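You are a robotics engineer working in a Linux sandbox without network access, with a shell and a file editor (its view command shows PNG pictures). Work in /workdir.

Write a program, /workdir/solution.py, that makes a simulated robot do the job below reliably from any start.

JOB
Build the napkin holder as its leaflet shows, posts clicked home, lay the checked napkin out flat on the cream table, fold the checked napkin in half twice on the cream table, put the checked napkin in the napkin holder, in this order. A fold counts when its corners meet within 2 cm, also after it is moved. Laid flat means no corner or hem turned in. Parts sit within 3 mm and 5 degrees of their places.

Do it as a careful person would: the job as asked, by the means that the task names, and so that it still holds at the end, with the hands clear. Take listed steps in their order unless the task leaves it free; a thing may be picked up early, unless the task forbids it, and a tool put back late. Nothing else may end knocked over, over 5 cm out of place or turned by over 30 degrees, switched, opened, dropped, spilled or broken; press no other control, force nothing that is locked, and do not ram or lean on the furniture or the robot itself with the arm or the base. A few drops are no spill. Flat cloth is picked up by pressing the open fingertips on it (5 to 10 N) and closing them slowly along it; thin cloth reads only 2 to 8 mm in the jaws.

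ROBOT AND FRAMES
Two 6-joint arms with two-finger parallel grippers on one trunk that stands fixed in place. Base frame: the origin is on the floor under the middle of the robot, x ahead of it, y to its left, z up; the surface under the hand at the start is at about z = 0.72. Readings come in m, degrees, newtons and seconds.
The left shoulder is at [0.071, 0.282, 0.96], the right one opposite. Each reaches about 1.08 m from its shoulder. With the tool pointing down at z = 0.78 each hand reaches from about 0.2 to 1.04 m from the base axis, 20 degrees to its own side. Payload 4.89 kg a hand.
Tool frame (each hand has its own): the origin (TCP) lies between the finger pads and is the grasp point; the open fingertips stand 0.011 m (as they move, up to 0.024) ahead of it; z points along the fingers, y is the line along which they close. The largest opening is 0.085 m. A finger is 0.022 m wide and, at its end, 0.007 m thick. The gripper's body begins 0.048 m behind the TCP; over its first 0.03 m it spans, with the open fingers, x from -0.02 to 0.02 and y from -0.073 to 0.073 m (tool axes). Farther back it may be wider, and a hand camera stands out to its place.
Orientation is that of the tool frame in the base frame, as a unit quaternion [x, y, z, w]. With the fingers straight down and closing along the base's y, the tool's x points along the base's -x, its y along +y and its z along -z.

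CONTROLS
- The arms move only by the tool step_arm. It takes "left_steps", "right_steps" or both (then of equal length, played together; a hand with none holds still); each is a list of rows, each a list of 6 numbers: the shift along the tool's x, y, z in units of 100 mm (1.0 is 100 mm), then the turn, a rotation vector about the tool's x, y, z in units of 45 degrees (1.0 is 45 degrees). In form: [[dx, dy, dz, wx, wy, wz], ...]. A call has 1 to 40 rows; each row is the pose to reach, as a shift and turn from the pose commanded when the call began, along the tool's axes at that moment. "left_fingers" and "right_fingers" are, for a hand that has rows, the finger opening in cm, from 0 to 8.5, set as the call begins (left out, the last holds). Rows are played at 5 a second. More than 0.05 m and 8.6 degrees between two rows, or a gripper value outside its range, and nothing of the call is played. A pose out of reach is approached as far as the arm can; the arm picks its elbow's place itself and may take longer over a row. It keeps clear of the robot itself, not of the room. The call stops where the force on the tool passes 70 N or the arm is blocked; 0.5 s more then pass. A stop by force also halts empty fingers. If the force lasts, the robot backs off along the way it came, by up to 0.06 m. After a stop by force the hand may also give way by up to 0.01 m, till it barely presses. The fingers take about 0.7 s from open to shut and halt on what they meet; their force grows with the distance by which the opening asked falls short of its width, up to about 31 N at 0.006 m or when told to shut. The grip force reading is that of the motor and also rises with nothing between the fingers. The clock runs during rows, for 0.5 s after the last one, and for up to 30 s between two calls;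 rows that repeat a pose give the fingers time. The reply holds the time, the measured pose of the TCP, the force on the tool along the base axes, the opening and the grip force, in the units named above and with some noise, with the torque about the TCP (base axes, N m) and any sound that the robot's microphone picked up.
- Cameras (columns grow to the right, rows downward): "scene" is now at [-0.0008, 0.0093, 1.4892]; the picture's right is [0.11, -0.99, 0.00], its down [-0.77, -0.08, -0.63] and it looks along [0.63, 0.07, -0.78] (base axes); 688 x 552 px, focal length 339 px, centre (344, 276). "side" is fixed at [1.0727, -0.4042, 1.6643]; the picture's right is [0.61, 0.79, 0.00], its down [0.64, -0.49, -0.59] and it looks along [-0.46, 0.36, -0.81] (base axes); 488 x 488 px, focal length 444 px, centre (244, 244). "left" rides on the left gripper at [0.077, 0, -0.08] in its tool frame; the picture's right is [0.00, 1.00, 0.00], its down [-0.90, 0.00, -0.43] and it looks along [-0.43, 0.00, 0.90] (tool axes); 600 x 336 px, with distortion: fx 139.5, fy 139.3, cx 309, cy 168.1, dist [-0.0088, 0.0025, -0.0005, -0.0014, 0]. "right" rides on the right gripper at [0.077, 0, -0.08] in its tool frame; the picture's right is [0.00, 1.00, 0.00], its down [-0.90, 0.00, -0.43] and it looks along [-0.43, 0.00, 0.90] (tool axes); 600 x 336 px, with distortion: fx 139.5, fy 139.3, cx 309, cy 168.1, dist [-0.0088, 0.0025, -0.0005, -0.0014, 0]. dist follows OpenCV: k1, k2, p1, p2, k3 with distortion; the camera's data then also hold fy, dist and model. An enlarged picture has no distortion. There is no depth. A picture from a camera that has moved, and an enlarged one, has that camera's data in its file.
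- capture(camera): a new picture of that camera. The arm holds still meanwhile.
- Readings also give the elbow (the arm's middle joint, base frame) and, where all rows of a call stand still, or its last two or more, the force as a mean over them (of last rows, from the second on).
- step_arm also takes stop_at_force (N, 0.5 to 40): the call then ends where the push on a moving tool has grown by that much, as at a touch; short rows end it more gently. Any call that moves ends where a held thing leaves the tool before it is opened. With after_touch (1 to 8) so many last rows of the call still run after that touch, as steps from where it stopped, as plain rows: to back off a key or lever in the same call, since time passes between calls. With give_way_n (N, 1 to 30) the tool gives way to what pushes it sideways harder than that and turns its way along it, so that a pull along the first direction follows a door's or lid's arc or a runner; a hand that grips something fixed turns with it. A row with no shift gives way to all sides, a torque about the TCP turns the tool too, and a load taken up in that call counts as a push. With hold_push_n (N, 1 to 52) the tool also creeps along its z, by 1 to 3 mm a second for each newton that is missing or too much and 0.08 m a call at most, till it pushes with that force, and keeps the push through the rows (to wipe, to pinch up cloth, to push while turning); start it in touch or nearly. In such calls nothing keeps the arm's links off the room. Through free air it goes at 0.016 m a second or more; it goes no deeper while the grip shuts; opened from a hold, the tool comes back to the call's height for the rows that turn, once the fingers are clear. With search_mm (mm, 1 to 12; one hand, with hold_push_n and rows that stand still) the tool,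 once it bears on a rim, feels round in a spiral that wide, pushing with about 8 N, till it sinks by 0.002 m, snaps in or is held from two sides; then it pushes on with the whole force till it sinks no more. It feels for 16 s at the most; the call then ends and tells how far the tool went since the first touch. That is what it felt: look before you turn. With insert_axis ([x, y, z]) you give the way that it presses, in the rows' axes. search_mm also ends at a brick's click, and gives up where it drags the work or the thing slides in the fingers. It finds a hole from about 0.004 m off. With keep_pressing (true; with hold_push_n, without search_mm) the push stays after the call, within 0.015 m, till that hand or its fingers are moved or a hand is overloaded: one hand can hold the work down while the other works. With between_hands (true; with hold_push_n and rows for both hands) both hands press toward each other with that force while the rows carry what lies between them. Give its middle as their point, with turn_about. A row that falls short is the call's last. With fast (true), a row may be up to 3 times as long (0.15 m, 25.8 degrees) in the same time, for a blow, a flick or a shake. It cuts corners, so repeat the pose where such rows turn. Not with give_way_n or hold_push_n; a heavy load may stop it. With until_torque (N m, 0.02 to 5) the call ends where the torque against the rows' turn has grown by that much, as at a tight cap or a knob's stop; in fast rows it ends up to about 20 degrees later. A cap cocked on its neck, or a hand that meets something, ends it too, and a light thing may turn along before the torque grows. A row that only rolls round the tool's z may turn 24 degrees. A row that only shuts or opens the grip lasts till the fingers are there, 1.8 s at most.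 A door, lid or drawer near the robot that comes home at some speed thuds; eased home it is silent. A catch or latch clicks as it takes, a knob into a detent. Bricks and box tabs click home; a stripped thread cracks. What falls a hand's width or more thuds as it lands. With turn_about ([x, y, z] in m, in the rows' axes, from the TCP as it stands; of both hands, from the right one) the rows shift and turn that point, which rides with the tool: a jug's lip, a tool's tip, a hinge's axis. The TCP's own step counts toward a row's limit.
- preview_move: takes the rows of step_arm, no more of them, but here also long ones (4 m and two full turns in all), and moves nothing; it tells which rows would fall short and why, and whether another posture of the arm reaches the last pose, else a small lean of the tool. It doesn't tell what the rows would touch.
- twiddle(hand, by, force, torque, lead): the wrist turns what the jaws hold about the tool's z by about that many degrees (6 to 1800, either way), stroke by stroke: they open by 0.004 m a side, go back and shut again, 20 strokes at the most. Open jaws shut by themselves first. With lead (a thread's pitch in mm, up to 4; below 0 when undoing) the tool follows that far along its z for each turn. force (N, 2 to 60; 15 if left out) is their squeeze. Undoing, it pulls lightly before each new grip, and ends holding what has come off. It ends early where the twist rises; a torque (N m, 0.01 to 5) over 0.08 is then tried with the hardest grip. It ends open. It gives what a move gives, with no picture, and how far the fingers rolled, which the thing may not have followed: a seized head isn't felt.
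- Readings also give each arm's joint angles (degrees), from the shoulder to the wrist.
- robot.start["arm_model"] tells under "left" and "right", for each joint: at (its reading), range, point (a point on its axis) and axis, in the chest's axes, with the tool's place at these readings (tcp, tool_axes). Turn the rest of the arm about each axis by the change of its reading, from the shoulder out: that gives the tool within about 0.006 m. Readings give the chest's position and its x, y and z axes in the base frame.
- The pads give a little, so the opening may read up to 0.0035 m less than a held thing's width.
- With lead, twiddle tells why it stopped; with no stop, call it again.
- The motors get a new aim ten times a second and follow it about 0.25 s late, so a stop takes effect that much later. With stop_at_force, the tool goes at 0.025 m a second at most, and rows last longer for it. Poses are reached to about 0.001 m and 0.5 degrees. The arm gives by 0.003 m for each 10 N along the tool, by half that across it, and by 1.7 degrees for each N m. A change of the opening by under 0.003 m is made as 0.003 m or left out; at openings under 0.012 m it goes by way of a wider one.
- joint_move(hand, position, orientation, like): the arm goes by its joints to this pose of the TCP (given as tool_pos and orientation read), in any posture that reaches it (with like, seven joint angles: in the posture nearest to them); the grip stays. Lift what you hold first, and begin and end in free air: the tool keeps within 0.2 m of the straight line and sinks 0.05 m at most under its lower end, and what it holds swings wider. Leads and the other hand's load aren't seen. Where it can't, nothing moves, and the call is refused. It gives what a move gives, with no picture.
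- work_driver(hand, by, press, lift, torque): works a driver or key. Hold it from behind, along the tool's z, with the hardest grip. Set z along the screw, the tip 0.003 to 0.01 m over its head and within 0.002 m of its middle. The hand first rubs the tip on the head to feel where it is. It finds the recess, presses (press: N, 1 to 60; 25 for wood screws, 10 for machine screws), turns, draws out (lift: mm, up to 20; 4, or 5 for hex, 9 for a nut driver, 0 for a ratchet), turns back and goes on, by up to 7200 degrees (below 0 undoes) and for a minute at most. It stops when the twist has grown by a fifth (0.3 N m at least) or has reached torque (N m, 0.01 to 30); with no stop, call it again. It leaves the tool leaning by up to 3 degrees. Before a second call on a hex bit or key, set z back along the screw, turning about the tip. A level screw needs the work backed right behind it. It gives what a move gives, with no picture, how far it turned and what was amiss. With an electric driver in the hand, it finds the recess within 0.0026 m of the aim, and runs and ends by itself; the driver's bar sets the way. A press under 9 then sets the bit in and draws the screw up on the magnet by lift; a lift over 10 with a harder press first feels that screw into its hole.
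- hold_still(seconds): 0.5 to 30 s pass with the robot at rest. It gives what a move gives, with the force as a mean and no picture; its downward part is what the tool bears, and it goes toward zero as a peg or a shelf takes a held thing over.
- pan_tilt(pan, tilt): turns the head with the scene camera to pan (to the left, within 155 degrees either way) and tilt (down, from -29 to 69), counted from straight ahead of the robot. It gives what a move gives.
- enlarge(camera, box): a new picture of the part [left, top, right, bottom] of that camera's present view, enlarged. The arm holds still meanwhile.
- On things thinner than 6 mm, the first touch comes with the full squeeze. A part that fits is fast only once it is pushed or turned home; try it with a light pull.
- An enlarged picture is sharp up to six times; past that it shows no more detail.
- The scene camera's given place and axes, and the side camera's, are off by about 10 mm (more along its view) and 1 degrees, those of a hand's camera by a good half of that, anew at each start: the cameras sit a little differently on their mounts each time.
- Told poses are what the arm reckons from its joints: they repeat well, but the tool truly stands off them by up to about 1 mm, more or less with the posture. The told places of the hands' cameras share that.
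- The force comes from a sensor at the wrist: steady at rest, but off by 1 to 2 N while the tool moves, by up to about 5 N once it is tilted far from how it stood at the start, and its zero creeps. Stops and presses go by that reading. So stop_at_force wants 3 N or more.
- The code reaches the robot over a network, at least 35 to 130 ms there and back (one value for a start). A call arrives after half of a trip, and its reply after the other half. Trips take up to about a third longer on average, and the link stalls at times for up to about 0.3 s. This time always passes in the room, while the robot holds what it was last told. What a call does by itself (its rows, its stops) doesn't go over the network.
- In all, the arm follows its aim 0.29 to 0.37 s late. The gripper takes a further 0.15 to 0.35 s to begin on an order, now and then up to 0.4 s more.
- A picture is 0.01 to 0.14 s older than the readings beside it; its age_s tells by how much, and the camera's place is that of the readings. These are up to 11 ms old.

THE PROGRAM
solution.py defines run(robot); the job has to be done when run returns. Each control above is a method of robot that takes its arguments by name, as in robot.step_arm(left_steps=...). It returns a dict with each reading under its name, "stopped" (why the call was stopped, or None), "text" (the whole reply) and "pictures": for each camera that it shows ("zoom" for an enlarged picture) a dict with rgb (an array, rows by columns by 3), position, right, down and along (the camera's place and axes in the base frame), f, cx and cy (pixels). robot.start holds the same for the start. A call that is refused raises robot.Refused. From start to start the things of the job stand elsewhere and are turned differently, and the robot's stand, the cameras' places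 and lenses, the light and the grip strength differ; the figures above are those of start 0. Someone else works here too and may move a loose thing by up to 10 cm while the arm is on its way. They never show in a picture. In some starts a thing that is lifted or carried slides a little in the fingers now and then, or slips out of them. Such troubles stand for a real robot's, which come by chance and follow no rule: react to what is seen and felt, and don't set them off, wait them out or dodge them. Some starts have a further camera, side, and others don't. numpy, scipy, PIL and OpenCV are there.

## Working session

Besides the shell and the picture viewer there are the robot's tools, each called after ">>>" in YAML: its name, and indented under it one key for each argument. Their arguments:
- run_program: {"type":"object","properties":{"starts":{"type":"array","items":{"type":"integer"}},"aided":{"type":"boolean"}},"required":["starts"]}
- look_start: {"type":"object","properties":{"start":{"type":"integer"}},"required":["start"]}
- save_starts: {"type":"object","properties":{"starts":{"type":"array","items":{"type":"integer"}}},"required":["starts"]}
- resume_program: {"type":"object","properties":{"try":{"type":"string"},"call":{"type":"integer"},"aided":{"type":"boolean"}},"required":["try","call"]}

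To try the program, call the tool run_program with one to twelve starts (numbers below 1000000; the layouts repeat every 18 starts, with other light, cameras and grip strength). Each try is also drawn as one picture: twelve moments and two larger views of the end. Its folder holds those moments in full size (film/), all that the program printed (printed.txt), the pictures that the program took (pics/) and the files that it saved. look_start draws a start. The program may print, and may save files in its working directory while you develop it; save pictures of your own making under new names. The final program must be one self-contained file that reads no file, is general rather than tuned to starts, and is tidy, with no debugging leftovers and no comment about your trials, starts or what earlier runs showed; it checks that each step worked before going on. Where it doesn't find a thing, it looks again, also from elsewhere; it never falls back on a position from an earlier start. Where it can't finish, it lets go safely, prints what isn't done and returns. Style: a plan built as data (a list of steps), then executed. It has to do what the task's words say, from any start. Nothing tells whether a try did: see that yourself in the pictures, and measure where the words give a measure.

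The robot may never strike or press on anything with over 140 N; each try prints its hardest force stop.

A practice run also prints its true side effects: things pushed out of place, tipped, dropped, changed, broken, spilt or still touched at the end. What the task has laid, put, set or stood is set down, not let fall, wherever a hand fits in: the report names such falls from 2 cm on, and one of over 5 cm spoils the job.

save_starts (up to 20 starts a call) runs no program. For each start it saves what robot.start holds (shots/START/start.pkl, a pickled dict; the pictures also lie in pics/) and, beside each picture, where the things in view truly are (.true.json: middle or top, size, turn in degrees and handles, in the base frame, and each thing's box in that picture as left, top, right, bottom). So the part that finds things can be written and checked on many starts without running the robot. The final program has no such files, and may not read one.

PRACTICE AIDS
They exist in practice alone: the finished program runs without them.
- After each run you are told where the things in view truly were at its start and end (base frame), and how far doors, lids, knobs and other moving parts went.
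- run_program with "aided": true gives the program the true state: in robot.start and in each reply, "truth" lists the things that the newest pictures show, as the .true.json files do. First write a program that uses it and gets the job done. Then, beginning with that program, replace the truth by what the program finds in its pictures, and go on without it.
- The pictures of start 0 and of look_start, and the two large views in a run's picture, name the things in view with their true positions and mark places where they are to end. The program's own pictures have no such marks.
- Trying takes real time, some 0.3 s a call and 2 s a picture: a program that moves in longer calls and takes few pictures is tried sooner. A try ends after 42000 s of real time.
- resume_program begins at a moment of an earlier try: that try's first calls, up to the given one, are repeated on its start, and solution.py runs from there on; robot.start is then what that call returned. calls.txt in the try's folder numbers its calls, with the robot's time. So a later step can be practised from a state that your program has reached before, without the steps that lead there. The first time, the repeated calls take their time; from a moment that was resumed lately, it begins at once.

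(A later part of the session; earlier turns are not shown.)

```bash
cd /workdir; wc -l src/*.py; cat mk.py
```

```text
   254 src/bench.py
   402 src/build.py
    74 src/cl0.py
    52 src/cl1.py
   229 src/core.py
    50 src/d1.py
    44 src/dev.py
    82 src/dev0.py
    21 src/e1.py
    24 src/e10.py
    18 src/e11.py
    19 src/e12.py
    40 src/e13.py
    37 src/e14.py
    27 src/e15.py
    16 src/e2.py
    26 src/e3.py
    17 src/e4.py
    19 src/e5.py
    14 src/e6.py
    36 src/e7.py
    35 src/e8.py
    17 src/e9.py
    72 src/eye.py
   146 src/find.py
   154 src/fit.py
    14 src/m1.py
    14 src/m2.py
  1953 total
#!/usr/bin/env python3
import sys
open('/workdir/solution.py','w').write('\n'.join(open('/workdir/src/'+n+'.py').read() for n in sys.argv[1:]))
compile(open('/workdir/solution.py').read(),'solution.py','exec')
```

```bash
cd /workdir; cat src/core.py src/eye.py
```

```text
import functools
import itertools
import re

import cv2
import numpy as np
from scipy import ndimage, optimize
from scipy.spatial.transform import Rotation

HANDS = ("left", "right")
TABLE = 0.72
UP = np.array([0.0, 0.0, 1.0])
DOWN = np.diag([-1.0, 1.0, -1.0])
TIP = 0.024


class Trouble(Exception):
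    """A step did not work out."""


# ---------------------------------------------------------------- geometry

def vec(*values):
    return np.array(values, float)


def norm(v):
    return float(np.linalg.norm(v))


def unit(v):
    return np.asarray(v, float) / max(norm(v), 1e-12)


def at_height(p, z):
    return vec(p[0], p[1], z)


def heading(v):
    return float(np.degrees(np.arctan2(v[1], v[0])))


def direction(degrees):
    return vec(np.cos(np.radians(degrees)), np.sin(np.radians(degrees)), 0)


def wrap(degrees, period=360.0):
    return (degrees + period / 2) % period - period / 2


def rotation(rotvec):
    return cv2.Rodrigues(np.asarray(rotvec, float))[0]


def turn(axis, degrees):
    return rotation(unit(axis) * np.radians(degrees))


def pose(position, axes=None):
    frame = np.eye(4)
    frame[:3, 3] = position
    if axes is not None:
        frame[:3, :3] = axes
    return frame


def shifted(frame, shift):
    return pose(frame[:3, 3] + shift, frame[:3, :3])


def apply(frame, points):
    return np.asarray(points) @ frame[:3, :3].T + frame[:3, 3]


def facing(yaw, tilt=0.0, lean=0.0):
    """Tool axes: fingers down and the camera's back towards `yaw`; `tilt` swings the fingertips
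    forward about the closing line, `lean` swings them to the left."""
    return turn(UP, yaw) @ turn((1, 0, 0), lean) @ turn((0, 1, 0), -tilt) @ DOWN


def swing_and_yaw(axes):
    pivot = np.cross(-UP, axes[:, 2])
    swing = unit(pivot) * np.arctan2(norm(pivot), -axes[2, 2])
    return swing, heading(-(rotation(-swing) @ axes)[:, 0])


# ---------------------------------------------------------------- the arms

class Arm:
    """Closed-form inverse kinematics of one arm, elbow up, from the robot's own arm model."""

    def __init__(self, name, start):
        model = start["arm_model"][name]
        points = np.array(model["point"]) + start["chest position"]
        across = unit(model["axis"][1])
        flat = [p - across * (p @ across) for p in points]
        self.mirror = vec(1, -1 if name == "left" else 1, 1)
        self.root = points[0]
        self.upper, self.fore = norm(flat[3] - flat[1]), norm(flat[4] - flat[3])
        self.side = abs((points[5] - points[0]) @ across)
        self.wrist = abs((points[6] - points[5]) @ unit(model["axis"][5]))
        self.hand = abs((np.array(model["tcp"]) - model["point"][5]) @ unit(model["axis"][6]))
        self.limits = np.delete(np.array(model["range"]), 2, 0)

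    def solve(self, frame):
        """Joint angles and the places of shoulder, elbow, forearm's end and two wrist joints."""
        x, z = frame[:3, 0] * self.mirror, frame[:3, 2] * self.mirror
        centre = (frame[:3, 3] - self.root) * self.mirror - z * self.hand
        if np.hypot(*centre[:2]) < self.side + 0.05:
            return None
        pan = heading(centre) - np.degrees(np.arcsin(self.side / np.hypot(*centre[:2])))
        out, across = direction(pan), direction(pan + 90)
        link = unit(np.cross(z, across))
        end = centre - link * self.wrist - across * self.side
        bend = (end @ end - self.upper ** 2 - self.fore ** 2) / (2 * self.upper * self.fore)
        if abs(bend) >= 1:
            return None
        elbow = np.arccos(bend)
        lift = np.arctan2(end @ out, end[2]) - np.arctan2(self.fore * np.sin(elbow), self.upper + self.fore * bend)
        pitch = np.degrees(lift + elbow) - wrap(np.degrees(np.arctan2(link @ out, link[2])) - 90)
        roll = np.degrees(np.arctan2(np.cross(x, link) @ z, -x @ link))
        angles = vec(pan, np.degrees(lift), np.degrees(elbow), pitch, np.degrees(np.arccos(z @ across)), roll)
        knee = self.upper * (out * np.sin(lift) + UP * np.cos(lift))
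        places = np.array([across * self.side, knee, end, end + across * self.side, centre])
        return angles, places * self.mirror + self.root

    def margin(self, frame):
        """Degrees left to the nearest joint limit or singular posture; below 0 if out of reach."""
        solution = self.solve(frame)
        if solution is None:
            return -90.0
        q = solution[0]
        return float(min((q - self.limits[:, 0]).min(), (self.limits[:, 1] - q).min(),
                         q[2] - 10, q[4] - 20, 160 - q[4]))

    def yaw(self, frame):
        """The tool's yaw, counted so that a straight change of it keeps the last joint in range."""
        yaw = swing_and_yaw(frame[:3, :3])[1]
        solution = self.solve(frame)
        rough = heading(frame[:3, 3] - self.root) if solution is None else \
            (solution[0][0] - solution[0][5]) * self.mirror[1]
        return rough + wrap(yaw - rough)

    def line(self, begin, end):
        """The pose as a function of the share of the way, and the turn in degrees."""
        swings = [swing_and_yaw(f[:3, :3])[0] for f in (begin, end)]
        yaws = [self.yaw(f) for f in (begin, end)]

        def between(s):
            axes = rotation(swings[0] + s * (swings[1] - swings[0])) @ facing(yaws[0] + s * (yaws[1] - yaws[0]))
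            return pose(begin[:3, 3] + s * (end[:3, 3] - begin[:3, 3]), axes)

        stops = [between(s)[:3, :3] for s in np.linspace(0, 1, 5)]
        return between, 4 * max(np.degrees(Rotation.from_matrix(a.T @ b).magnitude())
                                for a, b in zip(stops, stops[1:]))


class Rig:
    """The robot's calls, in poses of the base frame."""

    def __init__(self, robot):
        self.robot = robot
        self.state, self.snaps = dict(robot.start), 0
        self.arms = {hand: Arm(hand, robot.start) for hand in HANDS}

    def call(self, name, **arguments):
        reply = getattr(self.robot, name)(**arguments)
        self.state.update(reply)
        self.snaps += bool(re.search(r"heard:.*(snap|click)", reply["text"]))
        return reply

    def tool(self, hand):
        return pose(self.state[hand + "_tool_pos"], Rotation.from_quat(self.state[hand + "_orientation"]).as_matrix())

    def place(self, hand):
        return np.array(self.state[hand + "_tool_pos"])

    def force(self, hand):
        return np.array(self.state[hand + "_ft_force"])

    def opening(self, hand):
        return self.state[hand + "_opening"]

    def rows(self, paths, speed):
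        """Cut the hands' paths, which have equally many stops, into rows that they play together."""
        rows = {hand: [] for hand in paths}
        last = {hand: self.tool(hand) for hand in paths}
        for stops in zip(*paths.values()):
            goal = dict(zip(paths, stops))
            lines = {hand: self.arms[hand].line(last[hand], goal[hand]) for hand in paths}
            count = max(max(norm(goal[h][:3, 3] - last[h][:3, 3]) * 5 / speed, lines[h][1] / 8.2) for h in paths)
            count = max(1, int(np.ceil(count - 0.02)))
            for hand in paths:
                rows[hand] += [lines[hand][0](k / count) for k in range(1, count + 1)]
            last = goal
        return rows

    def follow(self, paths, speed=0.24, fingers=None, rest=0, **options):
        """Move along straight pieces at `speed` (m/s); `fingers` is an opening in m."""
        rows = self.rows(paths, speed)
        rows = {hand: frames + frames[-1:] * rest for hand, frames in rows.items()}
        origin = {hand: self.tool(hand) for hand in paths}
        for first in range(0, len(next(iter(rows.values()))), 40):
            arguments = dict(options)
            for hand, frames in rows.items():
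                steps = [np.linalg.inv(origin[hand]) @ frame for frame in frames[first:first + 40]]
                arguments[hand + "_steps"] = [
                    np.r_[s[:3, 3] * 10, Rotation.from_matrix(s[:3, :3]).as_rotvec() * 4 / np.pi].tolist()
                    for s in steps]
                origin[hand] = origin[hand] @ steps[-1]
                if fingers is not None:
                    arguments[hand + "_fingers"] = 100 * float(fingers)
            reply = self.call("step_arm", **arguments)
            if reply["stopped"]:
                break
        return reply

    def move(self, hand, *stops, **options):
        return self.follow({hand: stops}, **options)

    def nudge(self, hand, shift, **options):
        return self.move(hand, shifted(self.tool(hand), shift), **options)

    def stay(self, hands, rows=2, fingers=None, **options):
        for hand in [hands] if isinstance(hands, str) else hands:
            options[hand + "_steps"] = [[0.0] * 6] * rows
            if fingers is not None:
                options[hand + "_fingers"] = 100 * float(fingers)
        return self.call("step_arm", **options)


# ---------------------------------------------------------------- pictures

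class View:
    """An undistorted picture; `frame` holds the camera's place and its right, down and along axes."""

    def __init__(self, picture, trim=np.eye(4), white=None):
        self.rgb, self.white = picture["rgb"], white
        self.told = camera_frame(picture)
        self.frame = self.told @ trim
        self.f, self.centre = picture["f"], vec(picture["cx"], picture["cy"]) - 0.5
        self.logs = np.log(cv2.GaussianBlur(self.rgb.astype(np.float32), (0, 0), 0.7) + 12)
        self.fingers = []

    @property
    def place(self):
        return self.frame[:3, 3]

    def project(self, points):
        local = (np.asarray(points) - self.place) @ self.frame[:3, :3]
        return self.centre + self.f * local[..., :2] / np.maximum(local[..., 2:], 1e-4)

    def scale(self, points):
        """Pixels to the metre at these points."""
        return self.f / np.maximum((points - self.place) @ self.frame[:3, 2], 0.02)

    def sample(self, pixels, image=None):
        """Colours at the pixels; NaN outside the picture."""
        image = self.rgb.astype(np.float32) if image is None else image
        grid = pixels.astype(np.float32).reshape(len(pixels), -1, 2)
        colours = cv2.remap(image, grid, None, cv2.INTER_LINEAR, borderValue=(np.nan,) * 3)
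        return colours.reshape(pixels.shape[:-1] + image.shape[2:])


def camera_frame(picture):
    axes = np.column_stack([picture["right"], picture["down"], picture["along"]])
    return pose(picture["position"], Rotation.from_matrix(axes).as_matrix())


class Eye:
    """The camera on one hand; `trim` corrects its told place and `white` is the table's tint in it."""

    def __init__(self, rig, hand):
        self.rig, self.hand = rig, hand
        self.lens = View(rig.robot.start["pictures"][hand])
        self.mount = np.linalg.inv(rig.tool(hand)) @ self.lens.told
        self.trim, self.white = np.eye(4), None

    def look(self, points=None):
        """An enlarged picture that takes in the points as far as it can, or else the whole view."""
        tool, size = self.rig.tool(self.hand), vec(*self.lens.rgb.shape[1::-1])
        low, high = vec(0, 0), size
        if points is not None:
            self.lens.frame = tool @ self.mount @ self.trim
            pixels = self.lens.project(points).clip(0, size)
            low, high = pixels.min(0), pixels.max(0)
        half = np.maximum((high - low) / 2, 24)
        middle = ((low + high) / 2).clip(half, size - half)
        box = np.r_[np.floor(middle - half), np.ceil(middle + half)].astype(int).tolist()
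        picture = self.rig.call("enlarge", camera=self.hand, box=box)["pictures"]["zoom"]
        # The camera's place is reckoned from the tool's reading, so that the two can't disagree.
        place = self.rig.place(self.hand) + camera_frame(picture)[:3, :3] @ self.mount[:3, :3].T @ self.mount[:3, 3]
        view = View({**picture, "position": place}, self.trim, self.white)
        view.fingers = [(fingers_shape(round(self.rig.opening(self.hand), 3)), tool)]
        if self.white is None:
            view.white = self.white = table_white(view)
        return view

    def aim(self, target, distance, axes):
        """The tool pose with these axes whose camera has the target well in view."""
        return pose(target - axes @ (unit((-0.2, 0, 1)) * distance + self.mount[:3, 3]), axes)
```

```bash
cd /workdir; cat src/fit.py src/find.py
```

```text
# ---------------------------------------------------------------- shapes and their edges

SIGNS = np.array(list(itertools.product((-1, 1), repeat=3)), float)


def blocked(points, eye, boxes):
    """Which points have one of the boxes, rows of (middle, half size), between them and the eye?"""
    ray = (eye - points)[:, None] + 1e-12
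    near = (boxes[:, :3] - points[:, None]) / ray
    reach = (boxes[:, 3:] - 2e-4) / np.abs(ray)
    return (np.maximum((near - reach).max(2), 0) < np.minimum((near + reach).min(2), 1)).any(1)


class Shape:
    """A rigid thing made of boxes, with points along its creases."""

    def __init__(self, boxes):
        self.boxes = np.array(boxes, float)
        corners = (self.boxes[:, None, :3] + self.boxes[:, None, 3:] * SIGNS).reshape(-1, 3)
        self.middle, self.half = (corners.max(0) + corners.min(0)) / 2, np.ptp(corners, axis=0) / 2
        self.corners = self.middle + self.half * SIGNS
        points, runs = [], []
        for box, axis in itertools.product(self.boxes, range(3)):
            run, u, v = np.roll(np.eye(3), -axis, 0)
            length = 2 * box[3 + axis] - 0.003
            steps = np.linspace(-length / 2, length / 2, int(np.clip(length / 0.003, 3, 60)))
            for a, b in itertools.product((-1, 1), repeat=2):
                line = box[:3] + (a * u + b * v) * box[3:] + steps[:, None] * run
                filled = sum(self.holds(line + (c * u + d * v) * 1e-4).astype(int)
                             for c, d in itertools.product((-1, 1), repeat=2))
                points += list(line[filled % 2 == 1])
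                runs += [run] * int((filled % 2).sum())
        self.points, self.runs = np.array(points), np.array(runs)

    def holds(self, points):
        return (np.abs(points[:, None] - self.boxes[:, :3]) < self.boxes[:, 3:]).all(2).any(1)


def edge_offsets(view, pixels, normals, span):
    """How far along its normal each pixel lies from the best edge within `span`, and that edge's strength."""
    steps = np.arange(-span - 2, span + 2.1, 0.5)
    runs = normals[:, ::-1] * (1, -1)
    profile = sum(view.sample(pixels[:, None] + steps[:, None] * normals[:, None] + k * runs[:, None], view.logs)
                  for k in (-1.5, 0, 1.5)) / 3
    slope = np.nan_to_num(np.linalg.norm(profile[:, 4:] - profile[:, :-4], axis=2))
    steps = steps[2:-2]
    peak = (slope[:, 1:-1] >= slope[:, :-2]) & (slope[:, 1:-1] > slope[:, 2:])
    merit = np.minimum(slope[:, 1:-1], 0.6) * peak * np.exp(-(steps[1:-1] / span) ** 2)
    best, rows = merit.argmax(1) + 1, np.arange(len(pixels))
    before, at, after = (slope[rows, best + k] for k in (-1, 0, 1))
    fine = (before - after) / np.minimum(2 * (before - 2 * at + after), -1e-6)
    return steps[best] + 0.5 * fine.clip(-1, 1), np.where(merit.max(1) > 0, at, 0)


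def visible_edges(view, shape, frame, others):
    """The shape's edge points that the view shows, with their pixels and normals."""
    points = apply(frame, shape.points)
    pixels = view.project(points)
    runs = view.project(points + shape.runs @ frame[:3, :3].T * 1e-3) - pixels
    length = np.linalg.norm(runs, axis=1)
    shown = ((pixels > 3) & (pixels < vec(*view.rgb.shape[1::-1]) - 4)).all(1) & (length > 3e-4 * view.scale(points))
    for other, place in [(shape, frame), *others, *view.fingers]:
        back = np.linalg.inv(place)
        shown[shown] = ~blocked(apply(back, points[shown]), apply(back, view.place), other.boxes)
    return shape.points[shown], pixels[shown], runs[shown, ::-1] * (1, -1) / length[shown, None]


def fit_edges(views, shape, arrange, leeway, spans, others=()):
    """Find the values for which `arrange` (values -> the shape's frame, the cameras' trim) lays the shape's edges
    on those in the views. `leeway` is the expected size of each value and `spans` the search widths in m.
    Returns the values and the share of the edges that match."""
    def arranged(values):
        frame, trim = arrange(values)
        for view in views:
            view.frame = view.frame if trim is None else view.told @ trim
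        return frame

    def misses(values):
        frame = arranged(values)
        return np.concatenate([((view.project(apply(frame, points)) - goals) * normals).sum(1)
                               for view, (points, goals, normals) in zip(views, matches)])

    leeway, values = np.array(leeway, float), np.zeros(len(leeway))
    for span in spans:
        frame, matches, strengths, widths = arranged(values), [], [], []
        for view in views:
            points, pixels, normals = visible_edges(view, shape, frame, others)
            if len(points) < 12:
                return values, 0.0
            width = max(2.0, np.ceil(span * np.median(view.scale(apply(frame, points)))))
            offsets, strength = edge_offsets(view, pixels, normals, width)
            matches.append((points, pixels + offsets[:, None] * normals, normals))
            strengths.append(strength)
            widths.append(np.full(len(points), max(0.7, width / 4)))
        trust, widths = np.clip((np.concatenate(strengths) - 0.04) / 0.12, 0, 1), np.concatenate(widths)
        miss = misses(values)
        slopes = np.column_stack([(misses(values + step) - miss) * 100 for step in np.diag(leeway) / 100])
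        change = np.zeros(len(values))
        for spread in (3, 1.5, 1, 1):
            weights = trust / (1 + ((miss + slopes @ change) / (spread * widths)) ** 2) ** 2 / widths ** 2 / 8
            change = -np.linalg.solve(slopes.T * weights @ slopes + np.eye(len(values)),
                                      slopes.T * weights @ miss + values / leeway)
        values = values + change * leeway
    return values, float(np.mean(trust * (np.abs(misses(values)) < 1.8 * widths)))


def slid(frame, values):
    """The frame, shifted on the table and turned about its own upright."""
    return pose(frame[:3, 3] + vec(values[0], values[1], 0), turn(UP, values[2]) @ frame[:3, :3])


def jolted(frame, values):
    return frame @ pose(values[:3], rotation(np.radians(values[3:6])))


def fit_flat(views, shape, frame, spans=(0.005, 0.003, 0.002, 0.001), others=()):
    values, share = fit_edges(views, shape, lambda v: (slid(frame, v), None), (0.01, 0.01, 10), spans, others)
    return slid(frame, values), share


def best_around(fit, frame, step):
    """The best result of `fit`, which gives a share last; starts around the frame are tried till one matches well."""
    results = []
    for x, y in sorted(itertools.product((0, 1, -1), repeat=2), key=norm):
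        results.append(fit(shifted(frame, vec(x, y, 0) * step)))
        if results[-1][-1] > 0.8:
            break
    return max(results, key=lambda result: result[-1])


PITCH, PLATE_TOP = 0.11, TABLE + 0.012
PEGS = [vec(a, b, 0) * PITCH for a, b in ((1, 1), (-1, 1), (-1, -1), (1, -1))]
SLAB = Shape([(0, 0, -0.006, 0.127, 0.127, 0.006)])
PLATE = Shape([*SLAB.boxes] + [(x, y, 0.004, 0.004, 0.004, 0.004) for x, y, _ in PEGS])
POST = Shape([(0, 0, -0.018, 0.015, 0.015, 0.006), (0, 0, 0.006, 0.008, 0.008, 0.018)]
             + [(a * 0.01075, b * 0.01075, 0.006, 0.00425, 0.00425, 0.018) for a in (-1, 1) for b in (-1, 1)])
SLAT = Shape([(0, 0, 0, 0.1015, 0.006, 0.016)])


def tip_reach(opening):
    """How far the fingertips stand ahead of the TCP."""
    return float(np.interp(opening, (0.02, 0.035, 0.045, 0.06, 0.07, 0.085), (TIP, 0.0235, 0.022, 0.019, 0.016, 0.011)))


@functools.cache
def fingers_shape(opening):
    tip, boxes = tip_reach(opening), [(0, 0, -0.08, 0.022, 0.075, 0.035)]
    for side in (-1, 1):
        boxes += [(0, side * (opening / 2 + 0.0035), tip - 0.019, 0.012, 0.0045, 0.02),
                  (0, side * (opening / 2 + 0.01), tip - 0.035, 0.012, 0.006, 0.024),
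                  (0, side * (opening / 2 + 0.02), tip - 0.058, 0.02, 0.022, 0.016)]
    return Shape(boxes)


# ---------------------------------------------------------------- finding things

def ramp(values, zero, one):
    return np.clip((values - zero) / (one - zero), 0, 1)


def table_white(view):
    """The table's tint, taken from the brightest of what lies right below the camera."""
    colours = Plan(view.place, 0.5, 0.01).draw(view, view.logs).reshape(-1, 3)
    colours = colours[colours.max(1) < 5.55]
    white = np.median(colours[colours.sum(1) >= np.percentile(colours.sum(1), 85)], axis=0)
    return white - white.mean()


def colour_maps(view):
    """How much each pixel looks like the table, the plate, a post, a slat or the napkin."""
    red, green, blue = cv2.split(cv2.GaussianBlur(view.logs, (0, 0), 0.8) - view.white.astype(np.float32))
    warm, pink = red - blue, red + blue - 2 * green
    light = green - np.percentile(green, 90)
    return {"table": ramp(abs(warm), 0.11, 0.06) * ramp(abs(pink), 0.08, 0.04) * ramp(light, -0.9, -0.6),
            PLATE: ramp(warm, -0.07, -0.13) * ramp(warm, -0.4, -0.3) * ramp(pink, -0.04, 0),
            POST: ramp(pink, 0.02, 0.07) * ramp(pink, 0.42, 0.32) * ramp(warm, -0.13, -0.03),
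            SLAT: ramp(warm, 0.15, 0.28) * ramp(pink, 0.06, 0.01),
            "napkin": ramp(warm, -0.28, -0.38)}


class Plan:
    """A square map of a level plane; rows run along x and columns along y."""

    def __init__(self, middle, half, cell, z=TABLE):
        self.cell, self.count = cell, int(2 * half / cell)
        self.origin = vec(middle[0] - half, middle[1] - half, z)

    def places(self, cells):
        return self.origin + np.insert(np.asarray(cells, float), 2, 0, axis=-1) * self.cell

    def cells(self, places):
        return (np.asarray(places) - self.origin)[..., :2] / self.cell

    def draw(self, view, image):
        return view.sample(view.project(self.places(np.indices((self.count,) * 2).transpose(1, 2, 0))), image)


def lookup(view, mask, points, unseen):
    pixels = np.rint(view.project(points)).astype(int)
    shown = ((pixels >= 0) & (pixels < mask.shape[::-1])).all(-1)
    return np.where(shown, mask[pixels[..., 1] * shown, pixels[..., 0] * shown], unseen)


def resting(shape, axes, place):
    """The frame of the shape with these axes as it rests on the given point."""
    return pose(place - UP * (shape.corners @ axes.T)[:, 2].min(), axes)


def match_outline(view, mask, shape, axes, places, yaws, backdrop=None):
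    """The resting frame, over the places and yaws, whose outline best fits the mask, and its score."""
    half = np.abs(axes) @ shape.half
    spots = [np.linspace(-h + 0.002, h - 0.002, 2 if h < 0.01 else 3 if h < 0.05 else 7) for h in half[:2]]
    inner = np.array(list(itertools.product(*spots, (0.003, 2 * half[2] - 0.003))))
    gap = 0.004 + min(half[:2]) / 6
    rim = np.array([(x, side * (half[1] + gap), 0) for x in spots[0][::2] for side in (-1, 1)]
                   + [(side * (half[0] + gap), y, 0) for y in spots[1] for side in (-1, 1)])
    best = (-1.0, None)
    for yaw in yaws if len(places) else ():
        spin = turn(UP, yaw)
        around = places[:, None] + rim @ spin.T
        outer = np.minimum(lookup(view, mask, around, 0.3), lookup(view, mask, around + UP * 2 * half[2], 0.3))
        if backdrop is not None:
            outer = np.maximum(outer, 1 - lookup(view, backdrop, around, 0.3))
        scores = lookup(view, mask, places[:, None] + inner @ spin.T, 0.4).mean(1) - 0.6 * outer.mean(1)
        if scores.max() > best[0]:
            best = (float(scores.max()), resting(shape, spin @ axes, places[scores.argmax()]))
    return best


def find_plate(view):
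    """The frame of the middle of the plate's top, or None."""
    maps, plan = colour_maps(view), Plan(view.place, 0.9, 0.01)
    solid = cv2.blur(np.nan_to_num(plan.draw(view, maps[PLATE])), (13, 13)) > 0.75
    places = plan.places(np.argwhere(solid))
    for _ in range(3):
        score, frame = match_outline(view, maps[PLATE], SLAB, np.eye(3), places, range(0, 90, 5), maps["table"])
        if score < 0.3:
            break
        frame, share = best_around(lambda guess: fit_flat([view], PLATE, guess, (0.012, 0.008, 0.005, 0.003)), frame, 0.02)
        if share > 0.4:
            return frame
        places = places[np.linalg.norm(places - frame[:3, 3], axis=1) > 0.12]
    return None


def find_table(view, holder):
    """The corners, anticlockwise, of the part of the table top that reaches to just behind the plate."""
    plan = Plan(holder[:3, 3], 0.9, 0.005)
    bare = ndimage.binary_opening(plan.draw(view, colour_maps(view)["table"]) > 0.5, iterations=3)
    bare[int(plan.cells(holder[:3, 3] + 0.25)[0]):] = False
    labels, _ = ndimage.label(bare)
    near = np.linalg.norm(np.indices(bare.shape).T - plan.cells(holder[:3, 3]), axis=2).T * plan.cell < 0.22
    cells = np.argwhere(np.isin(labels, labels[near & bare])).astype(np.float32)
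    if len(cells) < 1000:
        raise Trouble("the table does not show")
    box = cv2.boxPoints(cv2.minAreaRect(cells))
    return plan.places(cv2.convexHull(box)[:, 0])


def inside(outline, points):
    """How far the points lie inside a convex outline that runs anticlockwise."""
    sides = np.roll(outline, -1, 0) - outline
    inward = np.cross(UP, sides / np.linalg.norm(sides, axis=1, keepdims=True))
    return ((np.asarray(points)[..., None, :] - outline) * inward).sum(-1).min(-1)


LYING, FLAT = turn((0, 1, 0), 90), turn((1, 0, 0), 90)
RESTS = {POST: [(LYING, range(yaw, yaw + 45, 9)) for yaw in (0, 45, 90, 135)] + [(np.eye(3), range(0, 90, 9))],
         SLAT: [(np.eye(3), range(0, 180, 3)), (FLAT, range(0, 180, 3))]}
END_FOR_END = pose(vec(0, 0, 0), turn((1, 0, 0), 180))


def find_parts(view, shape, places, count, others=()):
    """Up to `count` parts of that shape resting on the places, as (frame, share of edges that match)."""
    mask, found = colour_maps(view)[shape], []

    def erase(thing, frame):
        outline = cv2.convexHull(view.project(apply(frame, thing.corners)).clip(-1e4, 1e4).astype(np.int32))
        cv2.fillConvexPoly(mask, outline, 0.15)

    for thing, frame in others:
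        if thing is shape:
            erase(thing, frame)
    for _ in range(count + 2):
        places = places[lookup(view, mask, places + UP * 0.01, 0) > 0.4]
        fits = []
        for axes, yaws in RESTS[shape]:
            score, frame = match_outline(view, mask, shape, axes, places, yaws)
            for guess in ([frame, frame @ END_FOR_END] if shape is POST else [frame]) if score > 0.4 else ():
                fitted, share = fit_flat([view], shape, guess, others=others)
                fits.append((share + 0.5 * score, share, fitted))
        if not fits or len(found) == count:
            break
        _, share, frame = max(fits, key=lambda fit: fit[0])
        erase(shape, frame)
        if share > 0.3:
            found.append((frame, share))
    return found
```

```bash
cd /workdir; cat src/bench.py
```

```text
# ---------------------------------------------------------------- the work place and the ways through it

def block(middle, half, axes=None):
    return pose(middle, axes), np.asarray(half, float)


def block_of(shape, frame):
    return frame @ pose(shape.middle), shape.half


def room_around(balls, blocks):
    """The least distance between balls, rows of (middle, radius), and blocks."""
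    frames, halves = np.array([b[0] for b in blocks]), np.array([b[1] for b in blocks])
    beyond = np.abs((balls[:, :3] - frames[:, None, :3, 3]) @ frames[:, :3, :3]) - halves[:, None]
    return float((np.linalg.norm(np.maximum(beyond, 0), axis=2) + np.minimum(beyond.max(2), 0) - balls[:, 3]).min())


@functools.cache
def hand_balls(opening):
    """Balls that fill the hand and its camera; the larger ones are oversized to keep them farther off."""
    tip, y = tip_reach(opening), opening / 2
    half = [(x, y + 0.0035, tip - z, 0.0035) for x in (-0.008, 0, 0.008) for z in (0.003, 0.011)]
    half += [(x, y + 0.007, tip - z, 0.007) for x in (-0.004, 0.004) for z in (0.021, 0.033)]
    half += [(0, y + 0.016, tip - 0.052, 0.016), (0, 0.045 + opening / 8, -0.064, 0.024), (0, 0.015, -0.068, 0.024)]
    middle = [(0, 0, -0.105, 0.048), (0, 0, -0.15, 0.052), (0, 0, -0.2, 0.055), (0.083, 0, -0.09, 0.027)]
    return np.array(half + [(x, -y, z, r) for x, y, z, r in half] + middle)


class Part:
    def __init__(self, shape, frame):
        self.shape, self.frame = shape, frame

    @property
    def place(self):
        return self.frame[:3, 3]


class Load:
    """A part in a hand: `frame` is its frame in the tool's, `origin` where it was taken from."""

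    def __init__(self, part, hand, grip, frame):
        self.shape, self.origin, self.hand, self.grip, self.frame = part.shape, part.frame, hand, grip, frame

    def tool(self, frame):
        """The tool pose that puts the part in that frame."""
        return frame @ np.linalg.inv(self.frame)


class Bench:
    """What is known of the table and the things on it; moves the hands past them."""

    def __init__(self, robot):
        self.rig = Rig(robot)
        self.eyes = {hand: Eye(self.rig, hand) for hand in HANDS}
        self.holder = self.table = self.heap = self.load = None
        self.back = 2.0
        self.fitted, self.loose, self.clicked = {}, [], set()

    def things(self, skip=None):
        """The plate and the parts, as (shape, frame)."""
        if self.holder is None:
            return []
        return ([(PLATE, self.holder)] + [(shape, self.holder @ SEATS[seat]) for seat, shape in self.fitted.items()]
                + [(part.shape, part.frame) for part in self.loose if part is not skip])

    def blocks(self, skip=None):
        """All that the hands have to miss: table, trunk, whatever stands behind the work, and the things."""
        lean = turn((0, 1, 0), 30)
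        blocks = [block((1, 0, TABLE - 1), (2, 2, 1)), block((-0.2, 0, 0.5), (0.3, 0.5, 0.58)),
                  block(vec(self.back, 0, TABLE) + lean[:, 0], (1, 2, 0.33), lean)]
        blocks += [block_of(SLAB if shape is PLATE else shape, frame) for shape, frame in self.things(skip)]
        if self.holder is not None:
            blocks += [(self.holder @ pose(peg), vec(0.004, 0.004, 0.009)) for peg in PEGS]
        return blocks + ([] if self.heap is None else [self.heap])

    def room(self, hand, tool, opening, blocks, loaded=False):
        """The least distance of hand and wrist from the blocks; below 0 also where the arm can't take the pose."""
        arm = self.rig.arms[hand]
        if arm.margin(tool) < 4:
            return -1.0
        balls = hand_balls(round(opening, 3)).copy()
        if loaded and self.load is not None and self.load.hand == hand:
            balls = np.r_[balls, np.c_[apply(self.load.frame, self.load.shape.corners), np.full(8, 0.005)]]
        balls[:, :3] = apply(tool, balls[:, :3])
        other_arm = block(arm.root * (1, -1, 1) + (0.09, 0, 0.24), (0.13, 0.14, 0.35))
        return room_around(np.r_[balls, np.c_[arm.solve(tool)[1][2:], np.full(3, 0.075)]], blocks + [other_arm])

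    def passable(self, hand, stops, blocks):
        for begin, end in zip(stops, stops[1:]):
            between, angle = self.rig.arms[hand].line(begin, end)
            count = 2 + int(max(norm(end[:3, 3] - begin[:3, 3]) / 0.04, angle / 8))
            if min(self.room(hand, between(k / count), 0.06, blocks, True) for k in range(1, count)) < 0:
                return False
        return True

    def travel(self, hand, goal, fingers=None, speed=0.24):
        """Up, across and down to the goal, by the lowest way that is free."""
        here, blocks, root = self.rig.tool(hand), self.blocks(), self.rig.arms[hand].root
        for height, drawn_in in itertools.product((0.83, 0.92, 1.05), (False, True)):
            stops = [shifted(frame, UP * max(0, height - frame[2, 3])) for frame in (here, goal)]
            if drawn_in:
                out = heading(stops[0][:3, 3] + stops[1][:3, 3] - 2 * root)
                yaw = sum(self.rig.arms[hand].yaw(frame) for frame in stops) / 2
                stops.insert(1, pose(at_height(root + direction(out) * 0.5, height + 0.05), facing(yaw)))
            if self.passable(hand, stops, blocks):
                break
        else:
            raise Trouble(f"no free way for the {hand} hand")
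        stops = [b for a, b in zip([here] + stops, stops + [goal]) if not np.allclose(a, b)]
        reply = self.rig.move(hand, *stops or [goal], fingers=fingers, speed=speed)
        if reply["stopped"] or norm(self.rig.place(hand) - goal[:3, 3]) > 0.01:
            raise Trouble(f"the {hand} hand did not get there: {reply['stopped']}")

    def park(self, hand):
        side = 1 if hand == "left" else -1
        spot = vec(0.33, side * 0.75, 1.08)
        if norm(self.rig.place(hand) - spot) > 0.05:
            self.travel(hand, pose(spot, facing(side * 20)))

    def take_over(self, hand):
        """Get the other arm out of this one's way."""
        self.park(HANDS[hand == "left"])

    def viewpoint(self, hand, target, distance, yaw=0.0):
        """A pose from which the hand's camera sees the target from as straight above as the arm allows."""
        out, blocks = heading(target - self.rig.arms[hand].root), self.blocks()
        for lean in (-10, 0, 10, 20, 30, 40, 50):
            tool = self.eyes[hand].aim(target, distance, turn(direction(out - 90), lean) @ facing(yaw))
            if self.room(hand, tool, 0.085, blocks) > 0.02:
                return tool
        return None

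    def view(self, hand, points, distance, yaw=0.0):
        """Go and look at the points from above."""
        tool = self.viewpoint(hand, np.mean(points, axis=0), distance, yaw)
        if tool is None:
            raise Trouble(f"the {hand} hand's camera can't get there")
        self.take_over(hand)
        self.travel(hand, tool, fingers=0.085)
        return self.eyes[hand].look(points)

    def nearer_hand(self, place):
        return min(HANDS, key=lambda hand: abs(norm(at_height(place - self.rig.arms[hand].root, 0)) - 0.5))

    def supports(self, middle, half, cell):
        """Points of a grid about `middle` on the table or on the plate."""
        plan = Plan(middle, half, cell)
        places = plan.places(np.argwhere(np.ones((plan.count,) * 2)))
        places = places[inside(self.table, places) > -0.01]
        on_plate = np.abs(apply(np.linalg.inv(self.holder), places)[:, :2]).max(1) < SLAB.half[0]
        places[on_plate, 2] = self.holder[2, 3]
        return places


def area(middle, half, height=0.05):
    """The corners of a box that stands on the table."""
    return at_height(middle, TABLE + height / 2) + SIGNS * (half, half, height / 2)


# ---------------------------------------------------------------- grips and regrips

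SEATS = {("post", k): pose(PEGS[k] + UP * POST.half[2]) for k in range(4)}
SEATS |= {("slat", k): pose((PEGS[k] + PEGS[(k + 1) % 4]) / 2 + UP * 0.028, turn(UP, 90 * k)) for k in range(4)}
LEFT_SLAT, NEAR_SLAT, RIGHT_SLAT, FAR_SLAT = (("slat", k) for k in range(4))
SYMMETRIES = {POST: [pose((0, 0, 0), turn(UP, 90 * k)) for k in range(4)],
              SLAT: [np.diag([a, b, a * b, 1.0]) for a in (1, -1) for b in (1, -1)]}


class Grip:
    """A tool pose in a part's frame, as deep as the fingertips can go and stay within the part's outline."""

    def __init__(self, shape, closing, angle, shift=0.0, spare=0.003):
        y = np.eye(3)[closing]
        z = turn(y, angle) @ np.eye(3)[3 - closing]
        x, point = np.cross(y, z), vec(shift, 0, 0)
        ahead = np.abs(z) > 0.1
        depth = ((shape.half - spare - point * np.sign(z) - 0.011 * np.abs(x))[ahead] / np.abs(z[ahead])).min()
        self.frame = pose(point + z * (min(depth, 0.018) - TIP), np.column_stack([x, y, z]))
        self.width, self.centred = 2 * shape.half[closing], shift == 0
        self.cost = 12 * abs(shift) + 40 * (spare - 0.003)
        ends = apply(np.linalg.inv(self.frame), shape.corners) - (0.077, 0, -0.08)
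        self.cost += 0.6 * (np.degrees(np.arctan2(ends[:, 0], ends[:, 2])).max() > 21)


GRIPS = {POST: [Grip(POST, 1, quarter + angle) for quarter in (0, 90, 180, 270) for angle in (0, 20, 33, 45, 57, 70)],
         SLAT: [Grip(SLAT, 1, angle, shift, spare) for angle in (-40, -20, 0, 20, 40)
                for shift in (0, -0.03, 0.03, -0.06, 0.06) for spare in (0.006, 0.016)]}
PLAY = 0.011


def backed(tool, shape):
    """Where a hand waits and looks before it goes to that pose."""
    return shifted(tool, UP * (0.04 if shape is POST else 0.06) - tool[:3, 2] * 0.05)


def holds(bench, shape, frame, blocks, hands=HANDS):
    """The ways to hold a part that rests in that frame: (hand, grip) -> (cost, tool pose)."""
    found = {}
    for symmetry, grip in itertools.product(SYMMETRIES[shape], GRIPS[shape]):
        tool = frame @ symmetry @ grip.frame
        if abs(tool[2, 1]) > 0.3 or tool[2, 2] > -0.5:
            continue
        for hand in hands:
            arm, opening = bench.rig.arms[hand], grip.width + PLAY
            margin = arm.margin(shifted(tool, UP * 0.1))
            if margin < 6 or bench.room(hand, tool, opening, blocks) < 0.001 or arm.margin(backed(tool, shape)) < 6:
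                continue
            cost = (grip.cost + 1 + tool[2, 2] + max(0, 25 - margin) / 25 + 0.3 * (hand == "left")
                    + max(0, 0.012 - bench.room(hand, tool, opening, blocks[1:])) * 80)
            if cost < found.get((hand, grip), (np.inf,))[0]:
                found[hand, grip] = cost, tool
    return found


def best_leg(first, second):
    """The cheapest way to hold a part at both ends of a carry, as (cost, hand, grip, pick pose, put pose)."""
    legs = [(1 + first[key][0] + second[key][0], *key, first[key][1], second[key][1]) for key in first if key in second]
    return min(legs, key=lambda leg: leg[0], default=(np.inf,) + (None,) * 4)


def rests(bench, part, blocks):
    """Free frames in which the part could be put down for a new grip."""
    reach = norm(part.shape.half) + 0.03
    free = [place for place in bench.supports(bench.holder[:3, 3], 0.5, 0.05)
            if inside(bench.table, place) > reach and room_around(np.r_[place + UP * (reach + 0.002), reach][None], blocks) > 0
            and room_around(np.r_[place + UP * 0.013, reach][None], blocks[1:3] + blocks[4:]) > 0
            and abs(np.abs(apply(np.linalg.inv(bench.holder), place)[:2]).max() - SLAB.half[0]) > reach]
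    spots = []
    for place in sorted(free, key=lambda place: norm(place - part.place) + norm(place - bench.holder[:3, 3])):
        if len(spots) < 5 and all(norm(place - spot) > 0.12 for spot in spots):
            spots.append(place)
    kinds = [(np.eye(3), yaw) for yaw in range(0, 90 if part.shape is POST else 180, 30)]
    kinds += [(LYING, yaw) for yaw in range(0, 360, 30) if part.shape is POST]
    return [resting(part.shape, turn(UP, yaw) @ axes, spot) for spot in spots for axes, yaw in kinds]


def route(bench, part, goal):
    """The cheapest way to get the part to the goal, with up to two regrips: its cost, its first leg and
    whether that leg ends at the goal."""
    blocks = bench.blocks(skip=part)
    start, end = holds(bench, part.shape, part.frame, blocks), holds(bench, part.shape, goal, blocks)
    direct = best_leg(start, end)
    options = [(direct[0], direct, True)]
    if start and end and direct[0] > 4:
        stops = [holds(bench, part.shape, frame, blocks) for frame in rests(bench, part, blocks)]
        lasts = [best_leg(stop, end)[0] for stop in stops]
        for stop, last in zip(stops, lasts):
            first = best_leg(start, stop)
            if first[0] < np.inf:
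                last = min([last] + [best_leg(stop, other)[0] + more for other, more in zip(stops, lasts) if more < last])
                options.append((first[0] + last, first, False))
    return min(options, key=lambda option: option[0])
```

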